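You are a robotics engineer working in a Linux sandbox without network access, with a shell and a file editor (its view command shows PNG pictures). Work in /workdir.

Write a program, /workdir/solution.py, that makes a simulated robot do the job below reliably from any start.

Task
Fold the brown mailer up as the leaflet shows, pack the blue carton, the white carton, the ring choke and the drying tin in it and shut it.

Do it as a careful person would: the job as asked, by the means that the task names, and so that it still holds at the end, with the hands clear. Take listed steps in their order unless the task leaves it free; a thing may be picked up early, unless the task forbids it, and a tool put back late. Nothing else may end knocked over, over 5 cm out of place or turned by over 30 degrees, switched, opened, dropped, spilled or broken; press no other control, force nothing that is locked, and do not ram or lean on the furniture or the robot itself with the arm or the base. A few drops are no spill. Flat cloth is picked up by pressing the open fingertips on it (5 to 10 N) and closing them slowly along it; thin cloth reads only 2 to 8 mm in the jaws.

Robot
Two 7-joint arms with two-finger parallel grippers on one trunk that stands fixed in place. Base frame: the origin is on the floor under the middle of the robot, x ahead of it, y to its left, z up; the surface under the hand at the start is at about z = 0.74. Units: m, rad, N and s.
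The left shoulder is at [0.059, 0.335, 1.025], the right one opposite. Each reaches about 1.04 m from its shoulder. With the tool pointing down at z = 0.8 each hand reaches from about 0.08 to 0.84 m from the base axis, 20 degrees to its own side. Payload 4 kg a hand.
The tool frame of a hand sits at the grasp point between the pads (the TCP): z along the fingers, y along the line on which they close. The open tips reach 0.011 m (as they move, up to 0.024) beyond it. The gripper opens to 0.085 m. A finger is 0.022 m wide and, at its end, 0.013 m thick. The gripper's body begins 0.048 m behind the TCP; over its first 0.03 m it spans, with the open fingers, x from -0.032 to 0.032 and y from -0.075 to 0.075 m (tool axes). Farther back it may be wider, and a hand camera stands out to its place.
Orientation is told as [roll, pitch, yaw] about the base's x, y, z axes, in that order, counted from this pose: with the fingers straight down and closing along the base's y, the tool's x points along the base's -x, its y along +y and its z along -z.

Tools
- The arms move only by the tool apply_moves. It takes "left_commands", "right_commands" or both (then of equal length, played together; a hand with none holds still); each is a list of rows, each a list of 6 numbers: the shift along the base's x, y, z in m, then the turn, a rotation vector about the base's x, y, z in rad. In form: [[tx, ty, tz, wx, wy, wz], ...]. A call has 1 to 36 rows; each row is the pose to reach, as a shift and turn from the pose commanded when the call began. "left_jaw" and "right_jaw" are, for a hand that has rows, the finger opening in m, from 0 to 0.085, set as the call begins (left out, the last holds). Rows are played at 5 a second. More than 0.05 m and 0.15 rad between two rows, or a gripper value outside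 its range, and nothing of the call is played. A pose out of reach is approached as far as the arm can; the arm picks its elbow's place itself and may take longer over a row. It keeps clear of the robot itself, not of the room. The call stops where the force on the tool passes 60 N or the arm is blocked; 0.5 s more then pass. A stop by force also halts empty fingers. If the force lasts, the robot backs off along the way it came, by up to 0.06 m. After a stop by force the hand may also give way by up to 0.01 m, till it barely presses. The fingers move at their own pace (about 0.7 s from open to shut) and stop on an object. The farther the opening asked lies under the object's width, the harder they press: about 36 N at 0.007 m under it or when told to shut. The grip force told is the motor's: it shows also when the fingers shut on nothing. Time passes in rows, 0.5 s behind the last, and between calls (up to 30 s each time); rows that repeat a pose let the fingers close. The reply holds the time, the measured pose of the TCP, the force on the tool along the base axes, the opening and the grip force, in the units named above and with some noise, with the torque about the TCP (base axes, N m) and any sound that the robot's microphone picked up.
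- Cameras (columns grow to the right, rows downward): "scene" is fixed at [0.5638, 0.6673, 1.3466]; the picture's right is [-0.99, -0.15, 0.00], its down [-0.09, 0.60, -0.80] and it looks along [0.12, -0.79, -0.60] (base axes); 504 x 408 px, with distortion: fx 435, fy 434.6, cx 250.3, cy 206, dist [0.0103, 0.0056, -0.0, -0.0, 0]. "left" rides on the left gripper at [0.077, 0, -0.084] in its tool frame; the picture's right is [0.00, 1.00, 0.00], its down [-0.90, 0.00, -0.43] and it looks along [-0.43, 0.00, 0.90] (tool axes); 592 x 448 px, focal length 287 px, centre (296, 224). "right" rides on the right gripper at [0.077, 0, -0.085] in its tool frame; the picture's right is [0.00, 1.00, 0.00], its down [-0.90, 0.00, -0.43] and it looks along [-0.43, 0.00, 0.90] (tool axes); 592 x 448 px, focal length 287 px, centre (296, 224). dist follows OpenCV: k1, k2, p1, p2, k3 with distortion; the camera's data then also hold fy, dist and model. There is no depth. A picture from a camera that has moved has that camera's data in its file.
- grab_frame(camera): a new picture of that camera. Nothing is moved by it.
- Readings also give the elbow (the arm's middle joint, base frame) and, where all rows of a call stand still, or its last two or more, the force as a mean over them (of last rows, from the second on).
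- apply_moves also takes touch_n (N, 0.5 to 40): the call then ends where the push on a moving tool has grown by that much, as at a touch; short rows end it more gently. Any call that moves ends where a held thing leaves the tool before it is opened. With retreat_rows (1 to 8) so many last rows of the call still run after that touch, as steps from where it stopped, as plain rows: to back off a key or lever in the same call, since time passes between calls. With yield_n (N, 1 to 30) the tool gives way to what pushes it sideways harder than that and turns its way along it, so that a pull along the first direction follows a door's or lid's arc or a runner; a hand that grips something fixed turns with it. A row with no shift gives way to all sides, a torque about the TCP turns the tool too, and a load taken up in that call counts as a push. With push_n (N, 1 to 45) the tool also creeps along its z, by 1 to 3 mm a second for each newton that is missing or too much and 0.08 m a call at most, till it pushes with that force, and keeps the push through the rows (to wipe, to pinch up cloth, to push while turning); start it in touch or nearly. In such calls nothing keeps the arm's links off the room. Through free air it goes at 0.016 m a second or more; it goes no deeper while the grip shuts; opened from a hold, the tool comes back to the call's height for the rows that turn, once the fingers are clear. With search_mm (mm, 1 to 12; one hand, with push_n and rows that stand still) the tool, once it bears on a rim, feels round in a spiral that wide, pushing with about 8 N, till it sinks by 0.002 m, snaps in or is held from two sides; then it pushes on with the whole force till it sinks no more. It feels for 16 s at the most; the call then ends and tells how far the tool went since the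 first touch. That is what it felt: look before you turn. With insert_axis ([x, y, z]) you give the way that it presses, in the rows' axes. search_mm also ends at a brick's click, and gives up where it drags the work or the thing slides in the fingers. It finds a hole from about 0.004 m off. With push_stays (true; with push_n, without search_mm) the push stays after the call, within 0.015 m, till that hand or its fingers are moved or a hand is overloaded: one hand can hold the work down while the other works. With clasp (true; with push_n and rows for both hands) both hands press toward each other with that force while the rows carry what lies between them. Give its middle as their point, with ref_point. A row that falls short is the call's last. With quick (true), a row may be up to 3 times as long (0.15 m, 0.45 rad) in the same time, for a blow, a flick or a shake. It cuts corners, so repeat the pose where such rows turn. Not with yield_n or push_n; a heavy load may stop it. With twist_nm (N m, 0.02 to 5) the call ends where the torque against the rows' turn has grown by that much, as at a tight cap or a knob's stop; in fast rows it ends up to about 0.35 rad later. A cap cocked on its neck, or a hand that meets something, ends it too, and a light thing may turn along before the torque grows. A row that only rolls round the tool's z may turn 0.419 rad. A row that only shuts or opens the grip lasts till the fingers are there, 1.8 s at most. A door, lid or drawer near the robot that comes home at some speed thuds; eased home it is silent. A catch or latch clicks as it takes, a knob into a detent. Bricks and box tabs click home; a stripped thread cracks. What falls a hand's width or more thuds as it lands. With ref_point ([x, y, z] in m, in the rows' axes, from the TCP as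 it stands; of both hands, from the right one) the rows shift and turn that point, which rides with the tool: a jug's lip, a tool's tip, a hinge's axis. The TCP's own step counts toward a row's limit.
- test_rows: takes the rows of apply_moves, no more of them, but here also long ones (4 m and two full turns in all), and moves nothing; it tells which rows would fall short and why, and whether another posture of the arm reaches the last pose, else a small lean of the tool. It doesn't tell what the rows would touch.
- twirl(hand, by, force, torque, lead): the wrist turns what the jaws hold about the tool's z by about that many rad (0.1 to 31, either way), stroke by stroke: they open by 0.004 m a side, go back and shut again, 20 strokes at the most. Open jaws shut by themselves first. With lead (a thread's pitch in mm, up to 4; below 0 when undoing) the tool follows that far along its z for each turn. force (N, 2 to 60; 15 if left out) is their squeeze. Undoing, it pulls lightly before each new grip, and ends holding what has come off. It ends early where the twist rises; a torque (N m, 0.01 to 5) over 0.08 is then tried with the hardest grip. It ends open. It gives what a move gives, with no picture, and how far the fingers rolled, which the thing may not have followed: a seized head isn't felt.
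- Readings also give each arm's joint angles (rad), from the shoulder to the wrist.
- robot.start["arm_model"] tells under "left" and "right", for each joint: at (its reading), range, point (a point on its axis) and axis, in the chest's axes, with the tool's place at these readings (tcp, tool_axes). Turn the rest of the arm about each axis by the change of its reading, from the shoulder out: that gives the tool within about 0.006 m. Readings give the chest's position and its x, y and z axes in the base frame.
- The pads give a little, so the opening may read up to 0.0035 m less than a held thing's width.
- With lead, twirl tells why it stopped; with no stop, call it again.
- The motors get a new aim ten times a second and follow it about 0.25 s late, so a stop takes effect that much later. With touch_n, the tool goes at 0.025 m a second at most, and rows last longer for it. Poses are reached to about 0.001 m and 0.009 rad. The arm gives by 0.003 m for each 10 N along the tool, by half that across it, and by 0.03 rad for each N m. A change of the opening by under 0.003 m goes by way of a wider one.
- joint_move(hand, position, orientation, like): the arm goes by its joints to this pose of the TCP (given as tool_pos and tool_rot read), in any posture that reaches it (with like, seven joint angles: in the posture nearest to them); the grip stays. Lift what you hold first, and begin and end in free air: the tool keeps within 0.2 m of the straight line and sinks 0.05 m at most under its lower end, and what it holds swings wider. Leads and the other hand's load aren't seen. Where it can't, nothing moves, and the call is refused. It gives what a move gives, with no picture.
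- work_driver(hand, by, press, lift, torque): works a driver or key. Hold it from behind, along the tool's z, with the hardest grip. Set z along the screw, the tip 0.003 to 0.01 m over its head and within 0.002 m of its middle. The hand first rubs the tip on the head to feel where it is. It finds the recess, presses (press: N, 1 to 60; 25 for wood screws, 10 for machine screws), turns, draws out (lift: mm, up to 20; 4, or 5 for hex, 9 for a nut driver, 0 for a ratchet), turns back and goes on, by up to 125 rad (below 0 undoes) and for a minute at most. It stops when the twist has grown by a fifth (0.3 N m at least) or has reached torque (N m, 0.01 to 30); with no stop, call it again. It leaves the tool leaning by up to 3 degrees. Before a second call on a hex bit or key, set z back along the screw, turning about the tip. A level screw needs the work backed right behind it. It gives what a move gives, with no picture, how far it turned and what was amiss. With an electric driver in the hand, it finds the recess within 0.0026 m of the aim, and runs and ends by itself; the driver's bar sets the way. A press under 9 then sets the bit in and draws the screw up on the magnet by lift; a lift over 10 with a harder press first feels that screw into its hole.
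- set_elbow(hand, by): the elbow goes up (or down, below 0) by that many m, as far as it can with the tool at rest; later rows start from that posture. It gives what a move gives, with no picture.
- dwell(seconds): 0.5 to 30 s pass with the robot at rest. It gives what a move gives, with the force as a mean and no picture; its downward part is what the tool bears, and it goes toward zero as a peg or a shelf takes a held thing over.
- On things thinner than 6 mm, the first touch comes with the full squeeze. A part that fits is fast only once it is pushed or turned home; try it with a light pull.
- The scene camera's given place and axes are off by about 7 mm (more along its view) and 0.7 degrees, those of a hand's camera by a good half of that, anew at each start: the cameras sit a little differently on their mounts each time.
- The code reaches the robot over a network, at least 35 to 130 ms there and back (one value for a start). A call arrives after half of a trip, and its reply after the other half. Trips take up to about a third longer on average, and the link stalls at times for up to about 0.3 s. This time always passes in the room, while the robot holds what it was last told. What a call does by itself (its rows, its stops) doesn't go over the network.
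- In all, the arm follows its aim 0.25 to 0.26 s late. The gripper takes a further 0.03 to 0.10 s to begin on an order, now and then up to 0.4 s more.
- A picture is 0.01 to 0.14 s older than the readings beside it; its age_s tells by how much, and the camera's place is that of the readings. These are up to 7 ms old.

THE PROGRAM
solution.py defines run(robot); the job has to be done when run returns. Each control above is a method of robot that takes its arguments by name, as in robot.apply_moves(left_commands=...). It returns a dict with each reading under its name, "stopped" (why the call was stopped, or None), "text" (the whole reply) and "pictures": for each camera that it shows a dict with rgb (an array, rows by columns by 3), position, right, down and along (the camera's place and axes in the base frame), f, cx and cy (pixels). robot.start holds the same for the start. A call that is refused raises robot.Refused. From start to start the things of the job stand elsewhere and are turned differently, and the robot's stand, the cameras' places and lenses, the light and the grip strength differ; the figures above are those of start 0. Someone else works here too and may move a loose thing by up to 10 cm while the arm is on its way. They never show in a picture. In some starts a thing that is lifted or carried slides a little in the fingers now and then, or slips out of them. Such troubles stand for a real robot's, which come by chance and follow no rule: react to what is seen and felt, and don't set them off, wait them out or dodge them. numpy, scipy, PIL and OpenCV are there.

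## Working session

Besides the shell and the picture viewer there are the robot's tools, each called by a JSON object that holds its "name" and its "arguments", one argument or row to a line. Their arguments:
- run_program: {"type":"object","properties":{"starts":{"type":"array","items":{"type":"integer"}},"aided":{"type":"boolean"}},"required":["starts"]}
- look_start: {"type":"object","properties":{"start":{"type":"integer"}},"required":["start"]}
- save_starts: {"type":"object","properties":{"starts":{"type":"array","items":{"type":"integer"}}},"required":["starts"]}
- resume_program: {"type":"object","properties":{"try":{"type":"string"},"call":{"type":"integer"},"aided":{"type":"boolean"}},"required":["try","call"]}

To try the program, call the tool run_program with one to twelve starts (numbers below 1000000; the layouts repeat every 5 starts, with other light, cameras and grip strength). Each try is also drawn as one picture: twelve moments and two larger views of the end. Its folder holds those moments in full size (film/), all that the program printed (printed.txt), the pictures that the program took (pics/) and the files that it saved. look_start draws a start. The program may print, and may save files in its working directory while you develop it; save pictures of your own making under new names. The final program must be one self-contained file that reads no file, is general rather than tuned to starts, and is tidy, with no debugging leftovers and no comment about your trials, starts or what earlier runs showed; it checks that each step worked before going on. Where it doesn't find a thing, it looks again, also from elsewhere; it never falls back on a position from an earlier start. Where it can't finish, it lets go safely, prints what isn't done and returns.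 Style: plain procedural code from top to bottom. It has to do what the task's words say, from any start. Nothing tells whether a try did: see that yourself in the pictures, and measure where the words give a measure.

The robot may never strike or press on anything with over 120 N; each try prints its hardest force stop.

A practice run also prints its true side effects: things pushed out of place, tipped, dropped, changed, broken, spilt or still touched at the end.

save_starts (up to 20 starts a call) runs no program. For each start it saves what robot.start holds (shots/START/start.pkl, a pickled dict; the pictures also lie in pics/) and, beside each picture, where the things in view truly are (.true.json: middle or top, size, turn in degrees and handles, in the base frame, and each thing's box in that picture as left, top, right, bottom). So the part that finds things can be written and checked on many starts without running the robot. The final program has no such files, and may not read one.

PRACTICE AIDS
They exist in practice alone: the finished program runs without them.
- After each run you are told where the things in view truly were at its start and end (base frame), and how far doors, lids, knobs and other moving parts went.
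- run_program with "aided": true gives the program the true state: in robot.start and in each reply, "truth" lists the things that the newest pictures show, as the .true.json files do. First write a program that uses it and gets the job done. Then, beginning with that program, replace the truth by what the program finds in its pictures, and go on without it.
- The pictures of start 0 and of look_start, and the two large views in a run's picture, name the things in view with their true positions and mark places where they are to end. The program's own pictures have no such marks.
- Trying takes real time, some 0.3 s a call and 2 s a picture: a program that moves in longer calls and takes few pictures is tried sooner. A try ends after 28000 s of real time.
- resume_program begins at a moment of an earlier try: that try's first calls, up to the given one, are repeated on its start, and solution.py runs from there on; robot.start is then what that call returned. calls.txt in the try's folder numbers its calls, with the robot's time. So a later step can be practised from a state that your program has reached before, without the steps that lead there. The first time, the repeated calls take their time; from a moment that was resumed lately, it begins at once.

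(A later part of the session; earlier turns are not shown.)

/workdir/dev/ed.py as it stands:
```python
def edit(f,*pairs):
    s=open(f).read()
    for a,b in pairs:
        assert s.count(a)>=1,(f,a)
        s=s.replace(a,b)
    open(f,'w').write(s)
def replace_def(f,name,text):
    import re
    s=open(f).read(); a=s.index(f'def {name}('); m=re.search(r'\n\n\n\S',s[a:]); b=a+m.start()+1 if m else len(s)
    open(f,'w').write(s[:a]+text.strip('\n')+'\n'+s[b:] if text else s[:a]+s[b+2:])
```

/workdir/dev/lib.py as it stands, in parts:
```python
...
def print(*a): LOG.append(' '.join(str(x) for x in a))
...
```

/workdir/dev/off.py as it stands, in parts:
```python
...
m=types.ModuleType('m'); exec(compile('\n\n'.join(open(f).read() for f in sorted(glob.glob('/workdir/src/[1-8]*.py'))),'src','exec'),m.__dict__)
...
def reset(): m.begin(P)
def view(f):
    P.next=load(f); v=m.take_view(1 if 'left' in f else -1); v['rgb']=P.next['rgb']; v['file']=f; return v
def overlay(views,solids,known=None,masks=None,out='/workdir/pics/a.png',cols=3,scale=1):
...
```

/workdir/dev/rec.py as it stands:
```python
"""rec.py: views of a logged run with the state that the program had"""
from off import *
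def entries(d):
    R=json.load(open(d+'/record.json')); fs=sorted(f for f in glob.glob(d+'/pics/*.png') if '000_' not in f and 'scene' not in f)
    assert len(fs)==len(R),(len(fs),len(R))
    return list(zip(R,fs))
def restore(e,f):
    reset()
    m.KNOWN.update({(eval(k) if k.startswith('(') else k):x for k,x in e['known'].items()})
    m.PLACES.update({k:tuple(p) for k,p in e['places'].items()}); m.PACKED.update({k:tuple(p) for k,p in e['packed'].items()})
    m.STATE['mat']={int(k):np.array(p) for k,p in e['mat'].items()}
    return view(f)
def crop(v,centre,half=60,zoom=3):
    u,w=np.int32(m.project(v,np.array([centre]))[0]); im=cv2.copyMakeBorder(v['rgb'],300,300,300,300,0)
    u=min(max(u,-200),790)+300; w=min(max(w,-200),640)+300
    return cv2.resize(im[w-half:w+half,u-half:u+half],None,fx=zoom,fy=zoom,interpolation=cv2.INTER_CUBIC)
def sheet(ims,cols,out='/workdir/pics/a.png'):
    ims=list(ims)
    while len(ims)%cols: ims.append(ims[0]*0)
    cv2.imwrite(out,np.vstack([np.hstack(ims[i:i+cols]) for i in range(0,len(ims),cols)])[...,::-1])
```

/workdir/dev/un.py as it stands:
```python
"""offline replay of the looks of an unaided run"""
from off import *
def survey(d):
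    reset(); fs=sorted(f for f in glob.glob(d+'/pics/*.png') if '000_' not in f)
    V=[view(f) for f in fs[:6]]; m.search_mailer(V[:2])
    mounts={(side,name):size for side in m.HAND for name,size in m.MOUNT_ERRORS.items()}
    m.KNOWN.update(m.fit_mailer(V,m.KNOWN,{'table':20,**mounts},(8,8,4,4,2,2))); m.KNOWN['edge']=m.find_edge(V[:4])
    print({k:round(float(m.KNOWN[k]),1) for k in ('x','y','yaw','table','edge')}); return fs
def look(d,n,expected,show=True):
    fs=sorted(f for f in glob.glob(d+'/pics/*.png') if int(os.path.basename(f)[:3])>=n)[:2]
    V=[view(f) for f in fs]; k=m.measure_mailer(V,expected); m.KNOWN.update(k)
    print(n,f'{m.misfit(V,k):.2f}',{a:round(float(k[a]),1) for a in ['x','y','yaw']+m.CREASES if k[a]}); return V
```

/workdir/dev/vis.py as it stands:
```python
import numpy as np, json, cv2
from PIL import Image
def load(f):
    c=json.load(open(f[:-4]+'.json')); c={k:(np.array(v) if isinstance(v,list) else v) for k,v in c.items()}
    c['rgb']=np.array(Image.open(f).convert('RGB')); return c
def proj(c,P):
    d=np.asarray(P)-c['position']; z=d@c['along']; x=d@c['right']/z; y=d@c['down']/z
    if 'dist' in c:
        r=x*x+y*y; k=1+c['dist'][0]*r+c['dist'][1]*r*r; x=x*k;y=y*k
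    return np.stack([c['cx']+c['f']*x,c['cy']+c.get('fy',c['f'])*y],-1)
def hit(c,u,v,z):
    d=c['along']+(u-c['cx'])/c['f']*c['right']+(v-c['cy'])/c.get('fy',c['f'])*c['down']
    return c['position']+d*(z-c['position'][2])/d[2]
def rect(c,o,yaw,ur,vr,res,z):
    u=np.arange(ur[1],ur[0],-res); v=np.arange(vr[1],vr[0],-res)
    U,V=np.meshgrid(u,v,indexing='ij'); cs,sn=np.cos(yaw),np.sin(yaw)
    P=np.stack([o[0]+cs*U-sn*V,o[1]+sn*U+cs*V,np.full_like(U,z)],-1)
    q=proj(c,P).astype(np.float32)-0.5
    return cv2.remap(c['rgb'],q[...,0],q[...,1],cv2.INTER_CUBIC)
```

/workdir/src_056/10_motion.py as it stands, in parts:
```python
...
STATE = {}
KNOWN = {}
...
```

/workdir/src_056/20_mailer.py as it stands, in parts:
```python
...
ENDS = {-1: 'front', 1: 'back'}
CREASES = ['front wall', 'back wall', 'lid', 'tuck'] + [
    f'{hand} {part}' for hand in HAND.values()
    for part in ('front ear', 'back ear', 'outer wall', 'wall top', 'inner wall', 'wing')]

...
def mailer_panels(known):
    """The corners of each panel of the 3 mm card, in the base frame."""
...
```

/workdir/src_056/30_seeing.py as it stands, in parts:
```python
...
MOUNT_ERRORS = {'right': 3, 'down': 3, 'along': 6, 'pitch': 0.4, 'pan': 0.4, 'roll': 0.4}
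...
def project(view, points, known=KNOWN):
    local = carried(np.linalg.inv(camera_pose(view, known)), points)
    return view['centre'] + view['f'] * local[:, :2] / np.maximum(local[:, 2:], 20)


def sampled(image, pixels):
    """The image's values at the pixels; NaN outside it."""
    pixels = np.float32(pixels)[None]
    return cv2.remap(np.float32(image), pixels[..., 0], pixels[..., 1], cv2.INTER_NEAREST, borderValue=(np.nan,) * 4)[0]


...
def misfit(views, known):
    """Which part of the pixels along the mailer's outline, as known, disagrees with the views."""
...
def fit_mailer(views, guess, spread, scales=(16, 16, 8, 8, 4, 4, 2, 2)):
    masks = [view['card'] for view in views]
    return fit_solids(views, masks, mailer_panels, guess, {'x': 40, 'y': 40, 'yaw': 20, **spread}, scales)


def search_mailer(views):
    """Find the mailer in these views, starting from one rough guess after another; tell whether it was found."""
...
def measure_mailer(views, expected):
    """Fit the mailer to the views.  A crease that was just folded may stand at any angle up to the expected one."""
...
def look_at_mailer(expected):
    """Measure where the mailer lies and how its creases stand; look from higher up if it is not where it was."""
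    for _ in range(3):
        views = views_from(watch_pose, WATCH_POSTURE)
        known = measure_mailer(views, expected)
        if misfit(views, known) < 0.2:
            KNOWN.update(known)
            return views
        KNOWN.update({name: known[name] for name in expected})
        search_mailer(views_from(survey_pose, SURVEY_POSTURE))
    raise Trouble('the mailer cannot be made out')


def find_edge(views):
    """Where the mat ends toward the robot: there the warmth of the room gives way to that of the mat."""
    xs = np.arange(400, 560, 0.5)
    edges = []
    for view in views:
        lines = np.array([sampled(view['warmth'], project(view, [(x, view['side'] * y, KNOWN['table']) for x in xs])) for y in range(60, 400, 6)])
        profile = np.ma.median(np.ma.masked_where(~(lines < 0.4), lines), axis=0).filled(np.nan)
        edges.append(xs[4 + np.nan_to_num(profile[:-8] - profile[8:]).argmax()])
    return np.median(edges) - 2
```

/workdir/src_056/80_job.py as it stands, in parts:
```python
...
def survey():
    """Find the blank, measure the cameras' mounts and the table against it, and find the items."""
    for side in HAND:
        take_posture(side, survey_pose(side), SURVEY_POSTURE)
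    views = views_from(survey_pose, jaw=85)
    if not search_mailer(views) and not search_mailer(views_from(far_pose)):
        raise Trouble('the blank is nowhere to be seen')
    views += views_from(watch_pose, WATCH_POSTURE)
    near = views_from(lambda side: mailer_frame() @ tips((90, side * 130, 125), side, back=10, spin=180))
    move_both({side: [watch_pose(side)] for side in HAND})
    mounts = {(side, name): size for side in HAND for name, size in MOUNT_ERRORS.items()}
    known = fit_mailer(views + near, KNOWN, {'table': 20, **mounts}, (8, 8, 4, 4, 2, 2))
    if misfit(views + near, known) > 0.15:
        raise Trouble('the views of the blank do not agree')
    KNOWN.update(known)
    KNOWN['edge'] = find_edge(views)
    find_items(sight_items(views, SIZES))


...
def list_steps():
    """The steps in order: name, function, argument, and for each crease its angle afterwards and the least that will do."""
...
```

View /workdir/pics/a.png

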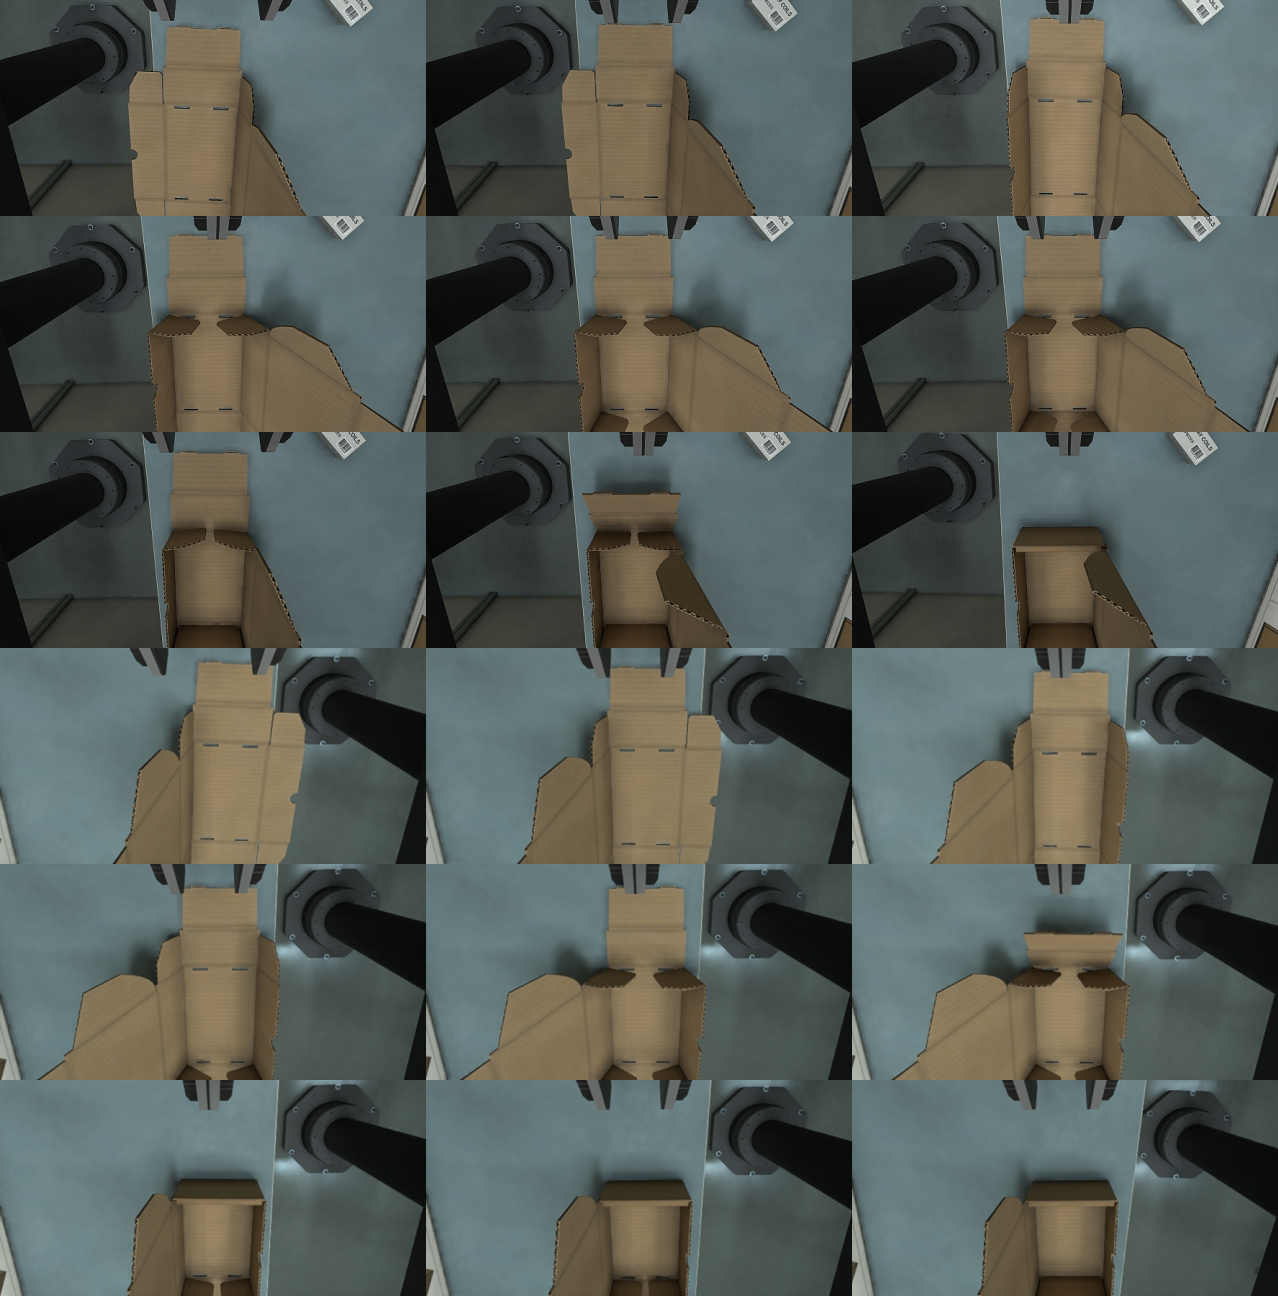

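```bash
cd /workdir && cat > /tmp/r3.py <<'P'
import sys; sys.path.insert(0,'/workdir/dev')
from un import *
d='/workdir/runs/056_start22071'
fs=survey(d); K=m.KNOWN
K.update(x=K['edge']+72,y=0,yaw=0)
look(d,50,{}); look(d,59,{})
S=m.list_steps()
ex=lambda i:{n:u for n,(u,_) in S[i][3].items()}
look(d,82,ex(0)); look(d,91,{}); look(d,111,ex(1)); look(d,136,ex(2)); look(d,163,ex(3)); look(d,184,ex(4))
V=look(d,224,ex(5)); K.update(ex(5)); m.STATE['locked'].update(n for n in ex(5) if n.startswith(('left','right')))
k=m.measure_mailer(V,{'left wing':88}); print('wing',k['left wing'],m.misfit(V,k))
V=look(d,242,ex(6)); k=m.measure_mailer(V,{'left wing':88}); print('wing',k['left wing'],m.misfit(V,k))
V=look(d,277,ex(7)); K.update(ex(7)); m.STATE['locked'].update(n for n in ex(7) if n.startswith(('left','right')))
k=m.measure_mailer(V,{'left wing':88}); print('wing',k['left wing'],m.misfit(V,k))
for n in 304,335,354,376: V=look(d,n,{})
V=look(d,393,{'right wing':88})
overlay(V,m.mailer_panels(K),cols=2)
P
python3 -W ignore /tmp/r3.py | sed -e "s/'left /'L/g; s/'right /'R/g; s/'//g; s/front ear/FE/g; s/back ear/BE/g; s/outer wall/OW/g; s/wall top/WT/g; s/inner wall/IW/g; s/front wall/FW/g; s/back wall/BW/g"
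for r in 22071 12061; do echo $r; awk '{if(NR>1)printf "%s:%s%.1f ", $1,substr($4,1,1),$2-p; p=$2}' runs/056_start$r/calls.txt | tr ' ' '\n' | sed -n 135,262p | tr '\n' ' '; echo; done
```

```text
{x: 607.5, y: -43.9, yaw: 9.7, table: 739.8, edge: 492.5}
50 0.06 {x: 568.8, y: -16.3, yaw: 0.9}
59 0.05 {x: 565.7, y: -7.1, yaw: 0.2}
82 0.11 {x: 550.1, y: -18.5, yaw: -1.9, BW: 78.0, lid: 0.1}
91 0.11 {x: 563.8, y: -6.0, yaw: -0.3, BW: 75.7, lid: 0.3}
111 0.11 {x: 570.0, y: -5.1, yaw: -1.4, FW: 71.2, BW: 74.4, lid: -1.4}
136 0.11 {x: 568.6, y: -4.0, yaw: -0.9, FW: 70.7, BW: 65.5, lid: -5.9, LFE: 88.5, LBE: 88.0}
163 0.10 {x: 567.5, y: -3.0, yaw: -0.7, FW: 70.4, BW: 66.1, lid: -7.9, LFE: 88.5, LBE: 88.0, RFE: 90.9, RBE: 88.0}
184 0.11 {x: 569.5, y: -2.8, yaw: -0.9, FW: 71.6, BW: 70.6, lid: -10.6, LFE: 88.5, LBE: 87.5, RFE: 93.2, RBE: 88.0, ROW: 45.5, RWT: 3.6, RIW: 1.2}
224 0.12 {x: 575.0, y: -3.1, yaw: -0.1, FW: 84.9, BW: 96.0, lid: -13.9, LFE: 88.5, LBE: 87.5, RFE: 89.5, RBE: 88.2, ROW: 115.6, RWT: 92.0, RIW: 88.0}
wing 88.0 0.05363133
242 0.14 {x: 579.2, y: -2.8, yaw: 2.0, FW: 84.9, BW: 96.6, lid: -16.6, LFE: 88.5, LBE: 87.5, LOW: 41.5, LWT: 2.5, LIW: 5.9, RFE: 89.5, RBE: 89.5, ROW: 89.5, RWT: 92.0, RIW: 88.0}
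wing 88.0 0.034944657
277 0.15 {x: 577.1, y: -0.4, yaw: 4.8, FW: 90.7, BW: 97.2, lid: -19.5, LFE: 89.5, LBE: 89.5, LOW: 100.2, LWT: 92.0, LIW: 88.0, RFE: 89.5, RBE: 89.5, ROW: 89.5, RWT: 92.0, RIW: 88.0}
wing 88.0 0.04073191
304 0.17 {x: 577.7, y: -0.9, yaw: 5.0, FW: 90.0, BW: 99.0, lid: -21.4, LFE: 89.5, LBE: 89.5, LOW: 89.5, LWT: 92.0, LIW: 88.0, RFE: 89.5, RBE: 89.5, ROW: 89.5, RWT: 92.0, RIW: 88.0}
335 0.17 {x: 577.9, y: -0.6, yaw: 5.3, FW: 89.8, BW: 101.5, lid: -25.1, LFE: 89.5, LBE: 89.5, LOW: 89.5, LWT: 92.0, LIW: 88.0, RFE: 89.5, RBE: 89.5, ROW: 89.5, RWT: 92.0, RIW: 88.0}
354 0.18 {x: 577.9, y: -1.0, yaw: 5.4, FW: 89.9, BW: 102.8, lid: -27.3, LFE: 89.5, LBE: 89.5, LOW: 89.5, LWT: 92.0, LIW: 88.0, RFE: 89.5, RBE: 89.5, ROW: 89.5, RWT: 92.0, RIW: 88.0}
376 0.17 {x: 579.0, y: -0.7, yaw: 5.4, FW: 88.8, BW: 104.3, lid: -29.0, LFE: 89.5, LBE: 89.5, LOW: 89.5, LWT: 92.0, LIW: 88.0, RFE: 89.5, RBE: 89.5, ROW: 89.5, RWT: 92.0, RIW: 88.0}
393 0.12 {x: 572.9, y: -3.5, yaw: 6.5, FW: 88.9, BW: 106.0, lid: -29.0, LFE: 89.5, LBE: 89.5, LOW: 89.5, LWT: 92.0, LIW: 88.0, RFE: 89.5, RBE: 89.5, ROW: 89.5, RWT: 92.0, RIW: 88.0, Rwing: 19.5}
22071
136:a1.6 137:a1.3 138:a1.8 139:a1.6 140:a1.8 141:s1.4 142:a1.1 143:a1.8 144:a5.0 145:a2.6 146:a1.8 147:a1.0 148:a2.2 149:j1.7 150:d1.1 151:g0.1 152:g0.1 153:a6.0 154:a1.8 155:a1.4 156:a1.4 157:a1.2 158:a1.1 159:a1.2 160:g0.1 161:a3.9 162:s1.5 163:a3.0 164:a4.0 165:a1.6 166:a1.6 167:a1.4 168:a1.7 169:a1.4 170:a6.0 171:a1.2 172:a2.1 173:a1.4 174:a1.0 175:a2.1 176:a1.5 177:a1.6 178:a1.4 179:a3.5 180:a1.4 181:a1.3 182:a2.2 183:a0.7 184:a1.0 185:a1.9 186:j5.5 187:a1.9 188:g0.1 189:g0.1 190:a6.6 191:a1.4 192:a1.5 193:a1.4 194:a1.4 195:a1.7 196:a1.8 197:a1.1 198:a1.8 199:a5.0 200:a2.6 201:a1.8 202:a1.1 203:a2.2 204:g0.1 205:g0.0 206:a5.9 207:a1.4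 208:a1.5 209:a1.4 210:a1.4 211:a3.6 212:a2.9 213:a3.8 214:a1.6 215:a1.6 216:a1.8 217:a1.4 218:a1.4 219:a1.2 220:a2.1 221:a1.4 222:a1.0 223:a2.1 224:a1.4 225:a1.6 226:a1.3 227:a3.6 228:a1.4 229:a1.2 230:a1.1 231:a1.4 232:a2.0 233:a1.2 234:a1.9 235:j6.9 236:a1.2 237:g0.0 238:g0.1 239:a8.5 240:g0.0 241:a1.3 242:a2.4 243:a1.6 244:a6.2 245:a5.1 246:a1.3 247:a1.3 248:a6.6 249:a1.8 250:a1.4 251:a1.1 252:a1.6 253:a2.0 254:a2.2 255:a1.3 256:a1.7 257:a5.8 258:a1.2 259:g0.0 260:a2.0 261:a3.8 262:g0.1 263:g0.1 
12061
136:a1.2 137:a1.8 138:a5.0 139:a2.5 140:a2.0 141:a1.0 142:a2.2 143:g0.1 144:g0.0 145:a6.9 146:a1.7 147:a1.4 148:a1.4 149:a1.4 150:a1.1 151:a1.2 152:g0.1 153:a4.2 154:a2.9 155:a4.1 156:a1.6 157:a1.6 158:a1.4 159:a1.8 160:a1.4 161:a1.2 162:a2.1 163:a1.4 164:a1.0 165:a2.0 166:a1.6 167:a1.6 168:a1.4 169:a3.5 170:a1.4 171:a1.2 172:a2.1 173:a1.3 174:a1.0 175:a1.7 176:j6.3 177:a2.0 178:g0.0 179:g0.1 180:a6.7 181:a1.5 182:a1.6 183:a1.4 184:a1.3 185:a1.6 186:a1.8 187:a1.2 188:a1.7 189:a5.0 190:a2.8 191:a2.4 192:a0.9 193:a2.2 194:g0.1 195:g0.1 196:a5.7 197:a1.3 198:a1.6 199:a1.4 200:a1.4 201:a3.5 202:a3.0 203:a3.8 204:a1.6 205:a1.6 206:a1.9 207:a1.8 208:a1.2 209:a1.2 210:a2.1 211:a1.4 212:a1.0 213:a2.0 214:a1.4 215:a1.5 216:a1.4 217:a3.6 218:a1.3 219:a1.2 220:a1.4 221:a1.5 222:a1.2 223:a1.7 224:j6.3 225:a1.2 226:g0.0 227:g0.1 228:a8.5 229:g0.0 230:a1.3 231:a2.4 232:a1.7 233:a6.2 234:a5.0 235:a1.4 236:a1.2 237:a5.9 238:a1.7 239:a1.4 240:a1.2 241:a1.6 242:a1.9 243:a2.2 244:a1.2 245:a0.9 246:a5.8 247:a1.2 248:g0.1 249:a2.0 250:a3.8 251:g0.0 252:g0.1 253:a9.7 254:g0.1 255:a1.4 256:a2.4 257:a1.8 258:a7.8 259:a3.8 260:a5.1 261:a1.3 262:a1.2 263:s2.0 
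```

```bash
cd /workdir && cat > /tmp/r4.py <<'P'
import sys; sys.path.insert(0,'/workdir/dev')
from off import *
from multiprocessing import Pool
def job(d):
    reset(); fs=sorted(f for f in glob.glob(d+'/pics/*.png') if '000_' not in f and 'scene' not in f)
    if len(fs)<6: return None
    V=[view(f) for f in fs[:6]]; m.search_mailer(V[:2])
    mounts={(side,name):size for side in m.HAND for name,size in m.MOUNT_ERRORS.items()}
    m.KNOWN.update(m.fit_mailer(V,m.KNOWN,{'table':20,**mounts},(8,8,4,4,2,2)))
    pickle.dump((dict(m.KNOWN),dict(m.STATE['mat']),fs[:6]),open('/tmp/edge/'+os.path.basename(d)+'.pkl','wb'))
    return f"{d[5:]} {m.find_edge(V[:4]):.1f} "+' '.join(f'{m.find_edge([v]):.1f}' for v in V)+f" table {m.KNOWN['table']:.1f}"
os.makedirs('/tmp/edge',exist_ok=True)
for r in Pool(2).map(job,sys.argv[1:]):
    if r: print(r)
P
time python3 -W ignore /tmp/r4.py runs/056_* runs/047_* runs/055_* runs/054_* runs/053_* runs/052_* runs/046_*
```

```text
056_start11060 480.2 479.0 480.0 481.0 480.5 478.5 484.0 table 741.0
056_start12061 480.0 478.0 479.5 480.5 527.5 479.0 477.0 table 740.8
056_start13062 479.8 479.5 478.5 482.0 480.0 477.5 477.0 table 740.8
056_start14063 481.2 481.5 479.5 483.5 481.0 481.0 449.0 table 740.0
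056_start15064 480.0 480.5 479.5 481.5 477.0 478.5 488.5 table 739.5
056_start16065 481.0 481.5 480.0 482.0 480.5 541.5 537.5 table 739.7
056_start17066 481.0 481.0 479.5 481.5 481.0 479.0 476.0 table 740.0
056_start18067 480.5 481.0 479.0 482.5 480.0 477.0 477.5 table 740.3
056_start19068 480.5 480.0 477.5 481.0 481.0 479.0 554.5 table 740.5
056_start20069 479.8 480.0 479.5 481.5 477.5 480.5 489.5 table 740.3
056_start21070 479.8 480.0 478.5 479.5 480.0 436.5 537.0 table 740.5
056_start22071 492.5 479.0 505.0 480.0 542.0 478.5 440.0 table 739.8
047_start10059 479.8 479.5 480.0 480.5 477.5 477.5 475.5 table 740.6
047_start1050 481.2 542.5 479.5 481.5 481.0 528.0 486.5 table 740.1
047_start2051 480.2 480.0 479.5 482.0 480.5 480.0 475.5 table 740.2
047_start3052 479.5 479.0 479.0 480.0 480.5 476.0 479.5 table 740.4
047_start4053 480.0 478.5 480.0 480.0 481.5 474.5 476.5 table 740.0
047_start5054 478.8 478.0 479.5 479.5 478.0 478.0 504.0 table 739.9
047_start6055 482.0 482.5 480.0 483.0 481.5 484.0 486.5 table 739.8
047_start7056 480.0 479.5 478.5 480.5 481.5 479.0 476.5 table 740.3
047_start8057 479.8 479.0 479.5 480.0 481.0 442.0 479.0 table 740.7
047_start9058 479.5 478.5 479.0 480.0 480.5 478.5 498.5 table 740.4
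055_start94 480.5 481.0 480.0 482.0 476.5 479.5 451.0 table 740.1
055_start95 480.2 480.0 479.5 480.5 481.0 555.0 537.5 table 739.2
055_start96 481.0 481.0 479.5 482.0 481.0 479.5 478.0 table 740.2
055_start97 481.0 481.0 481.0 482.5 479.5 478.0 478.0 table 740.0
055_start98 479.5 478.5 479.5 479.5 482.0 477.5 497.0 table 739.5
055_start99 479.5 480.0 479.0 481.0 477.0 478.0 503.0 table 740.8
054_start84 478.8 478.5 479.0 479.5 477.0 476.5 474.0 table 740.2
054_start85 479.5 478.5 479.0 480.0 480.0 431.0 543.5 table 740.5
054_start86 481.2 481.0 480.0 481.5 542.5 480.0 437.0 table 739.9
054_start87 480.5 480.5 479.5 481.0 480.5 477.0 481.0 table 740.1
054_start88 479.2 479.0 479.0 480.0 479.5 478.0 496.5 table 740.3
054_start89 480.0 480.0 480.0 481.0 476.5 479.0 439.5 table 740.1
054_start90 480.5 479.0 480.0 481.0 481.0 478.0 546.0 table 739.6
054_start91 480.0 479.5 479.5 480.5 544.0 477.5 475.5 table 740.1
054_start92 480.5 479.0 526.0 480.5 480.5 476.5 479.0 table 739.9
054_start93 481.0 479.5 481.0 481.0 527.5 489.0 448.5 table 739.8
053_start74 480.5 481.0 480.0 482.5 477.0 480.0 475.5 table 739.6
053_start75 479.8 478.5 479.5 480.0 481.0 552.0 537.5 table 740.4
053_start76 480.2 479.5 480.0 480.5 481.5 477.5 476.5 table 740.6
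053_start77 480.5 479.0 480.5 481.0 480.5 477.0 479.0 table 739.8
053_start78 481.5 480.5 479.5 482.5 482.5 479.0 449.0 table 740.6
053_start79 480.2 480.5 480.0 481.5 477.5 478.0 524.5 table 739.3
053_start80 480.2 480.0 479.5 482.0 480.5 482.5 537.5 table 740.5
053_start81 486.0 489.5 480.5 482.5 540.5 480.5 477.5 table 740.3
053_start82 480.2 479.5 480.0 480.5 480.5 476.5 523.5 table 739.8
053_start83 480.0 479.5 479.0 480.5 481.0 478.5 455.5 table 740.6
052_start66 480.2 479.0 480.5 480.0 549.5 478.0 478.5 table 739.9
052_start67 481.2 480.0 503.5 482.0 480.5 539.0 479.0 table 741.0
052_start68 480.2 480.0 479.0 481.0 480.5 478.0 484.0 table 740.5
052_start69 479.5 480.0 479.0 480.0 479.0 478.0 476.5 table 739.3
052_start70 480.2 479.5 480.5 481.5 480.0 545.5 483.0 table 740.4
052_start71 480.0 479.5 479.5 480.5 481.0 478.5 476.5 table 740.8
052_start72 480.5 481.0 480.0 481.0 479.5 432.5 477.5 table 739.3
052_start73 481.0 526.5 479.5 480.5 481.5 478.5 476.0 table 740.8
046_start30 480.0 480.0 479.5 482.0 480.0 477.5 537.0 table 739.7
046_start31 479.2 479.0 478.5 479.5 481.0 478.0 477.0 table 740.0
046_start34 479.8 480.0 480.5 479.5 477.5 477.5 474.5 table 740.5
046_start38 479.8 478.5 479.0 480.5 545.0 478.5 475.5 table 740.4
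046_start43 480.8 481.0 479.0 481.5 480.5 479.5 475.5 table 740.2
046_start47 481.8 480.0 526.0 482.0 481.5 423.0 478.0 table 740.4
real	2m31.867s
user	4m35.204s
sys	0m13.257s
```

```bash
cd /workdir; cat > dev/edge.py <<'P'
import sys; sys.path.insert(0,'/workdir/dev')
from rec import *
def get(name):
    K,mat,fs=pickle.load(open(f'/tmp/edge/{name}.pkl','rb')); reset(); m.KNOWN.update(K); m.STATE['mat']=mat
    return [view(f) for f in fs]
def top(v,key):
    xs=np.arange(400,560,1.); ys=np.arange(-450,450,2.)
    X,Y=np.meshgrid(xs,ys,indexing='ij'); P=np.c_[X.ravel(),Y.ravel(),np.full(X.size,m.KNOWN['table'])]
    px=np.float32(m.project(v,P)).reshape(*X.shape,2)
    return cv2.remap(np.float32(v[key]),px[...,0],px[...,1],cv2.INTER_LINEAR,borderValue=(np.nan,)*4)
if __name__=='__main__':
    ims=[]
    for n in sys.argv[1:]:
        V=get(n)
        for v in V[:4]:
            rgb=np.uint8(np.nan_to_num(top(v,'rgb'))); w=np.uint8(np.clip(np.nan_to_num(top(v,'warmth'))*400+100,0,255)); l=np.uint8(np.clip(np.nan_to_num(top(v,'light'))*100+150,0,255))
            ims+=[rgb[::-1,::-1],cv2.merge([w]*3)[::-1,::-1],cv2.merge([l]*3)[::-1,::-1]]
    sheet(ims,3)
P
python3 -W ignore dev/edge.py 056_start22071 053_start81
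```

```text
(no output)
```

View /workdir/pics/a.png

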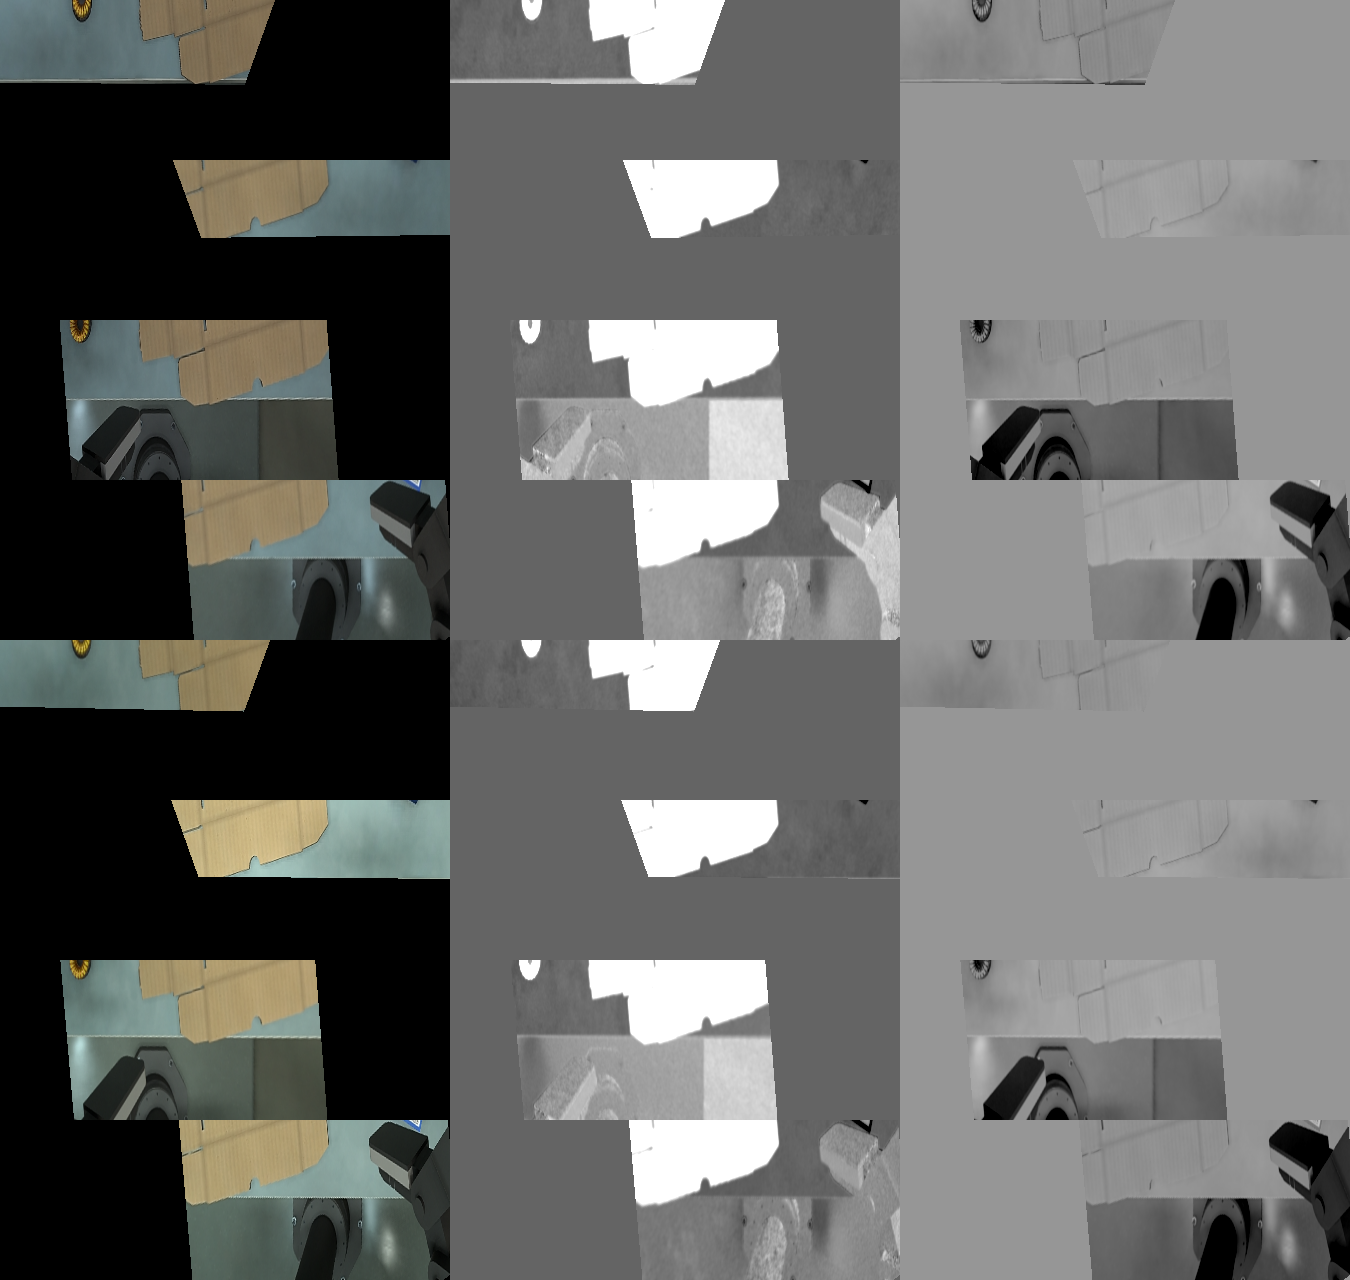

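```bash
cd /workdir && cat > /tmp/r5.py <<'P'
import sys; sys.path.insert(0,'/workdir/dev')
from edge import *
from multiprocessing import Pool
xs=np.arange(400,560,0.5)
def job(p):
    n=os.path.basename(p)[:-4]; V=get(n); out=[]
    L=[np.array([m.sampled(np.dstack([v['warmth'],v['light']]),m.project(v,[(x,y,m.KNOWN['table']) for x in xs])) for y in range(-400,400,6)]) for v in V]
    res=[]
    for sel in ([2,3],[0,1,2,3],[0,1,2,3,4,5],[2],[3]):
        A=np.vstack([L[i] for i in sel]); w,l=A[...,0],A[...,1]
        for ev in (np.nansum(np.clip(l[:,8:]-l[:,:-8],0,1),0), np.nansum(np.clip(l[:,8:]-l[:,:-8],0,1)+np.clip(w[:,:-8]-w[:,8:],0,0.3),0)):
            i=ev.argmax(); rest=ev[np.abs(np.arange(len(ev))-i)>16].max()
            res.append((xs[4+i],rest/ev[i]))
    return res
R=np.array(Pool(2).map(job,sorted(glob.glob('/tmp/edge/*.pkl'))))
for j in range(R.shape[1]): print(j//2,j%2,R[:,j,0].mean().round(2),R[:,j,0].std().round(2),R[:,j,0].min(),R[:,j,0].max(),'runner-up',R[:,j,1].mean().round(2),R[:,j,1].max().round(2))
P
time python3 -W ignore /tmp/r5.py
```

```text
0 0 480.19 0.54 479.0 481.5 runner-up 0.16 0.24
0 1 480.37 0.51 479.5 481.5 runner-up 0.16 0.22
1 0 479.32 0.75 477.5 481.5 runner-up 0.11 0.19
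1 1 479.73 0.7 478.5 481.5 runner-up 0.12 0.25
2 0 479.66 0.65 478.5 481.5 runner-up 0.16 0.24
2 1 479.98 0.64 479.0 481.5 runner-up 0.17 0.26
3 0 480.06 0.73 478.5 481.5 runner-up 0.2 0.27
3 1 480.3 0.75 479.0 482.0 runner-up 0.2 0.26
4 0 480.38 0.73 479.0 482.0 runner-up 0.2 0.32
4 1 480.49 0.7 479.0 482.0 runner-up 0.21 0.32
real	0m22.823s
user	0m43.628s
sys	0m0.984s
```

```bash
cd /workdir && python3 - <<'P'
import sys; sys.path.insert(0,'dev')
from ed import edit, replace_def
replace_def('src/30_seeing.py','find_edge','''
def find_edge(views):
    """Where the table ends toward the robot: along that line the dark, warm room gives way to the bright, cool mat."""
    xs, evidence = np.arange(400, 560, 0.5), 0
    for view in views:
        image = np.dstack([view['warmth'], view['light']])
        lines = np.array([sampled(image, project(view, [(x, y, KNOWN['table']) for x in xs])) for y in range(-400, 400, 6)])
        warmth, light = (lines[:, 8:] - lines[:, :-8]).T
        evidence += np.nansum(np.clip(light, 0, 1) + np.clip(-warmth, 0, 0.3), axis=1)
    return xs[4 + evidence.argmax()]
''')
edit('src/80_job.py',("KNOWN['edge'] = find_edge(views)","KNOWN['edge'] = find_edge(views[2:])"))
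P
cat > dev/chain.py <<'P'
"""chain.py variant runs...: replay all looks of logged runs with the present measure_mailer; errors against the truth"""
import sys,re; sys.path.insert(0,'/workdir/dev')
from rec import *
from multiprocessing import Pool
AB={'front wall':'FW','back wall':'BW','lid':'L','tuck':'TF','left wing':'LLW','right wing':'RLW','left outer wall':'LOW','right outer wall':'ROW','left front ear':'LFE','left back ear':'LBE','right front ear':'RFE','right back ear':'RBE'}
def job(d):
    E={e['call']:(e,f) for e,f in entries(d)}; lines=open(d+'/log.txt').read().split('\n'); S=None; out=[]
    ev=[l for l in lines if l.startswith(('LOOK','STEP','Trying'))]; first=True
    for i,l in enumerate(ev):
        if l.startswith('STEP'):
            name,args,again=re.match(r'STEP \[\d+\] (\w+) (.*) (\d)',l).groups(); args=list(eval(args)); n=0
            st=[s for s in m.list_steps() if s[1].__name__==name and list(s[2])==args][0]; ex={k:u for k,(u,_) in st[3].items()}
        if not l.startswith('LOOK'): continue
        c=int(re.search(r'\[(\d+)\]',l).group(1)); last=i+1==len(ev) or not ev[i+1].startswith('LOOK'); n+=1
        if first: restore(*E[c]); first=False
        V=[view(E[c-1][1]),view(E[c][1])]; T={**E[c-1][0]['truth'],**E[c][0]['truth']}
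        e=ex if last or (again!='0' and n==1) else {}
        if name in('fold_back_wall','fold_front_wall') and not (last or (again!='0' and n==1)): m.KNOWN.update(x=m.KNOWN['edge']+72,y=0,yaw=0)
        k=m.measure_mailer(V,e); m.KNOWN.update(k); q=m.misfit(V,k); r={'q':q}
        t=T.get('brown mailer')
        if t: r.update(x=k['x']-1000*t['centre'][0],y=k['y']-1000*t['centre'][1],yaw=k['yaw']-t['yaw']-90)
        r.update({s:k[a]-T[s]['now'] for a,s in AB.items() if s in T}); r.update({'k'+s:k[a] for a,s in AB.items() if s in('LLW','RLW','L','BW')})
        out.append((name+str(args if name!='pack_item' else '')+('' if last else '-'),r))
        if last and name=='lock_side': m.note_locked(ex) if hasattr(m,'note_locked') else (m.KNOWN.update(ex),m.STATE['locked'].update(a for a in ex if a.startswith(('left','right'))))
    return out
R=sum(Pool(2).map(job,sys.argv[1:]),[])
for name in dict.fromkeys(n for n,_ in R):
    rs=[r for n,r in R if n==name]; s=f'{name[-17:]:17s} {len(rs):2d} q{np.mean([r["q"] for r in rs]):.3f}/{max(r["q"] for r in rs):.2f}'
    for k in ('x','y','yaw','FW','BW','kL','kLLW','kRLW'):
        v=[r[k] for r in rs if k in r]
        if v and np.any(v): s+=f' {k} {np.mean(v):.1f}[{min(v):.1f},{max(v):.1f}]'
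    print(s)
P
time python3 -W ignore dev/chain.py runs/055_* runs/054_start{84,86,89,91}
```

```text
fold_back_wall[]- 19 q0.058/0.07 x -0.1[-1.2,0.7] y 0.0[-0.7,1.1] yaw -0.0[-0.6,0.6] kL 0.0[-0.1,0.9]
fold_back_wall[]  10 q0.062/0.07 x -0.3[-1.3,1.0] y 0.2[-0.9,0.8] yaw -0.0[-0.6,0.4] kL 2.4[1.9,2.9]
fold_front_wall[] 10 q0.064/0.07 x 0.5[-0.5,1.3] y 0.1[-1.2,0.9] yaw 0.1[-0.6,0.6] kL 0.8[-0.2,1.3]
fold_ears[1]      10 q0.060/0.07 x 0.5[-0.5,1.5] y 0.2[-0.5,1.2] yaw -0.0[-0.4,0.4] kL 0.6[0.2,1.2]
fold_ears[-1]     10 q0.059/0.06 x 0.2[-0.7,1.3] y 0.2[-0.7,1.0] yaw 0.0[-0.6,0.5] kL 1.0[-0.4,2.6]
crease_side[-1]   10 q0.055/0.06 x 0.4[-0.8,1.2] y 0.2[-1.2,1.0] yaw -0.1[-0.6,0.4] kL 0.4[-0.6,1.4]
lock_side[-1]     10 q0.060/0.07 x 0.2[-0.7,1.1] y 0.8[-0.1,1.5] yaw 0.1[-0.4,0.4] kL -1.5[-2.7,-0.6]
crease_side[1]    10 q0.057/0.06 x 0.1[-1.3,1.6] y 1.3[0.2,1.9] yaw 0.1[-0.4,0.5] kL -2.3[-3.5,-1.7]
lock_side[1]      10 q0.065/0.08 x 0.1[-1.4,1.4] y 0.5[-0.6,1.4] yaw 0.2[-0.4,0.5] kL -2.1[-3.2,-1.3]
pack_item         47 q0.069/0.08 x 0.2[-1.2,1.2] y 0.3[-1.3,1.4] yaw 0.2[-0.2,0.6] FW -0.1[-0.1,-0.1] BW 1.1[1.1,1.1] kL -2.8[-4.5,-1.4]
pack_item-        26 q0.069/0.08 x 0.2[-1.1,1.2] y 0.3[-1.3,1.0] yaw 0.2[-0.1,0.5] FW -0.3[-0.4,-0.1] BW 2.1[1.4,2.9] kL -2.9[-4.6,-1.6]
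fold_wing[-1]     10 q0.065/0.07 x 0.2[-1.0,1.8] y -0.1[-1.7,0.7] yaw -0.3[-0.6,0.1] kL -2.0[-3.2,-1.0] kRLW 88.0[88.0,88.0]
fold_wing[1]      10 q0.061/0.07 x 0.3[-1.2,1.4] y 0.4[-0.6,0.8] yaw -0.1[-0.6,0.4] kL -1.0[-2.2,0.1] kLLW 88.0[88.0,88.0] kRLW 88.0[88.0,88.0]
shut_lid[]        10 q0.066/0.08 x -0.2[-1.5,0.7] y 0.1[-1.4,1.1] yaw -0.1[-0.6,0.3] FW 0.4[0.3,0.5] BW 0.3[0.0,0.5] kL 90.0[90.0,90.0] kLLW 88.0[88.0,88.0] kRLW 88.0[88.0,88.0]
shut_lid[]-        4 q0.065/0.08 x -0.1[-0.6,0.6] y 0.4[0.2,0.6] yaw 0.1[-0.1,0.3] FW 0.4[0.4,0.4] BW 0.4[0.4,0.5] kL 90.0[90.0,90.0] kLLW 88.0[88.0,88.0] kRLW 88.0[88.0,88.0]
real	5m51.702s
user	10m17.478s
sys	0m4.804s
```

```bash
cd /workdir && python3 - <<'P'
import sys; sys.path.insert(0,'dev')
from ed import edit, replace_def
edit('src/30_seeing.py',('''        known = measure_mailer(views, expected)
        if misfit(views, known) < 0.2:
''','''        known = measure_mailer(views, expected)
        if misfit(views, known) > 0.09:         # a wing may have been bent in passing
            wings = {name: 88 for name in CREASES if name.endswith('wing') and KNOWN[name] < 80}
            known = min(known, measure_mailer(views, {**wings, **expected}), key=lambda fit: misfit(views, fit))
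        if misfit(views, known) < 0.2:
'''))
P
cat > /tmp/r6.py <<'P'
import sys; sys.path.insert(0,'/workdir/dev')
from un import *
d='/workdir/runs/056_start22071'
reset(); K0,mat,fs=pickle.load(open('/tmp/edge/056_start22071.pkl','rb')); K=m.KNOWN; K.update(K0); m.STATE['mat']=mat
K['edge']=m.find_edge([view(f) for f in fs[2:4]]); print(K['edge'])
def lk(n,ex):
    fs=sorted(f for f in glob.glob(d+'/pics/*.png') if int(os.path.basename(f)[:3])>=n)[:2]
    V=[view(f) for f in fs]; m.views_from=lambda *a:V; t=time.time(); m.look_at_mailer(ex)
    print(n,f'{time.time()-t:.1f}s {m.misfit(V,K):.2f}',{a:round(float(K[a]),1) for a in ['x','y','yaw']+m.CREASES if K[a] and 'ear' not in a and a not in m.STATE['locked']}); return V
K.update(x=564.5,y=0,yaw=0); lk(59,{})
S=m.list_steps()
ex=lambda i:{n:u for n,(u,_) in S[i][3].items()}
for n,i in (82,0),(91,None),(111,1),(136,2),(163,3),(184,4),(224,5),(242,6),(277,7),(304,8),(354,8),(376,8),(393,12),(414,12),(476,12):
    V=lk(n,ex(i) if i is not None else {})
    if i in (5,7): K.update(ex(i)); m.STATE['locked'].update(n for n in ex(i) if n.startswith(('left','right')))
P
python3 -W ignore /tmp/r6.py | sed -e "s/'left /'L/g; s/'right /'R/g; s/'//g; s/outer wall/OW/g; s/wall top/WT/g; s/inner wall/IW/g; s/front wall/FW/g; s/back wall/BW/g"
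```

```text
480.0
59 0.7s 0.05 {x: 565.7, y: -7.1, yaw: 0.2}
82 2.7s 0.06 {x: 549.9, y: -17.7, yaw: -2.1, BW: 76.4, lid: 1.7, Lwing: 23.1, Rwing: 0.3}
91 1.4s 0.06 {x: 563.6, y: -5.2, yaw: -0.5, BW: 74.5, lid: 1.4, Lwing: 23.5, Rwing: 0.5}
111 2.1s 0.06 {x: 569.7, y: -4.1, yaw: -1.5, FW: 71.6, BW: 73.1, lid: -0.3, Lwing: 23.2, Rwing: 0.8}
136 2.1s 0.06 {x: 568.4, y: -3.1, yaw: -1.0, FW: 71.1, BW: 61.0, lid: 0.5, Lwing: 23.3, Rwing: -0.0}
163 2.3s 0.06 {x: 567.5, y: -2.0, yaw: -0.7, FW: 70.3, BW: 58.6, lid: 2.9, Lwing: 23.8, Rwing: 0.7}
184 2.9s 0.05 {x: 569.4, y: -1.3, yaw: -1.1, FW: 71.8, BW: 61.8, lid: 2.2, Lwing: 23.7, ROW: 44.7, RWT: 7.7, RIW: -3.3, Rwing: 0.2}
224 4.1s 0.03 {x: 571.2, y: -1.7, yaw: -1.6, FW: 88.8, BW: 84.3, lid: 0.7, Lwing: 23.8, ROW: 97.7, RWT: 92.0, RIW: 88.0, Rwing: -0.0}
242 3.2s 0.03 {x: 575.4, y: -0.9, yaw: 0.5, FW: 88.9, BW: 85.4, lid: -2.6, LOW: 42.5, LWT: 7.9, LIW: -0.1, Lwing: 28.3, Rwing: -0.4}
277 3.3s 0.03 {x: 579.0, y: 1.0, yaw: 2.4, FW: 88.4, BW: 86.3, lid: -3.1, LOW: 89.5, LWT: 92.0, LIW: 88.0, Lwing: 29.6, Rwing: -0.2}
304 2.1s 0.03 {x: 579.0, y: 0.9, yaw: 2.3, FW: 88.4, BW: 86.6, lid: -3.5, Lwing: 32.8, Rwing: -0.4}
354 1.8s 0.04 {x: 579.2, y: 1.2, yaw: 2.4, FW: 88.3, BW: 86.7, lid: -3.5, Lwing: 33.2, Rwing: -0.2}
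376 1.5s 0.03 {x: 579.2, y: 1.2, yaw: 2.4, FW: 88.1, BW: 86.8, lid: -3.7, Lwing: 33.5, Rwing: -0.3}
393 1.7s 0.04 {x: 573.7, y: -1.9, yaw: 5.3, FW: 87.8, BW: 86.9, lid: -1.1, Lwing: 34.2, Rwing: 88.0}
414 1.7s 0.04 {x: 568.9, y: -3.9, yaw: 6.5, FW: 87.9, BW: 86.6, lid: -0.8, Lwing: 34.2, Rwing: 88.0}
476 2.0s 0.05 {x: 552.5, y: -10.3, yaw: 8.9, FW: 87.4, BW: 86.5, lid: -0.8, Lwing: 34.5, Rwing: 88.0}
```

```bash
cd /workdir && cat > /tmp/r7.py <<'P'
import sys; sys.path.insert(0,'/workdir/dev')
from rec import *
ims=[]
for d,ns in (('22071',(277,278)),('12061',None)):
    fs=sorted(f for f in glob.glob(f'runs/056_start{d}/pics/*.png') if '000_' not in f)
    print([os.path.basename(f)[:5] for f in fs][8:34])
    i=[k for k,f in enumerate(fs) if os.path.basename(f).endswith('right.png') and fs[k-1].endswith('right.png')][0]
    for f in fs[i+5:i+7]:
        print(f); im=load(f)['rgb'][::-1,::-1][250:448,200:420]; ims.append(np.uint8(np.clip(cv2.resize(im,None,fx=2.8,fy=2.8,interpolation=cv2.INTER_CUBIC)*1.5,0,255)))
sheet(ims,2)
P
python3 -W ignore /tmp/r7.py
```

```text
['050_l', '051_r', '059_l', '060_r', '082_l', '083_r', '091_l', '092_r', '111_l', '112_r', '136_l', '137_r', '163_l', '164_r', '184_l', '185_r', '194_r', '224_l', '225_r', '242_l', '243_r', '277_l', '278_r', '280_r', '301_r', '304_l']
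runs/056_start22071/pics/277_left.png
runs/056_start22071/pics/278_right.png
['051_l', '052_r', '060_l', '061_r', '083_l', '084_r', '105_l', '106_r', '129_l', '130_r', '157_l', '158_r', '175_l', '176_r', '185_r', '214_l', '215_r', '231_l', '232_r', '266_l', '267_r', '269_r', '290_r', '293_l', '294_r', '296_l']
runs/056_start12061/pics/266_left.png
runs/056_start12061/pics/267_right.png
```

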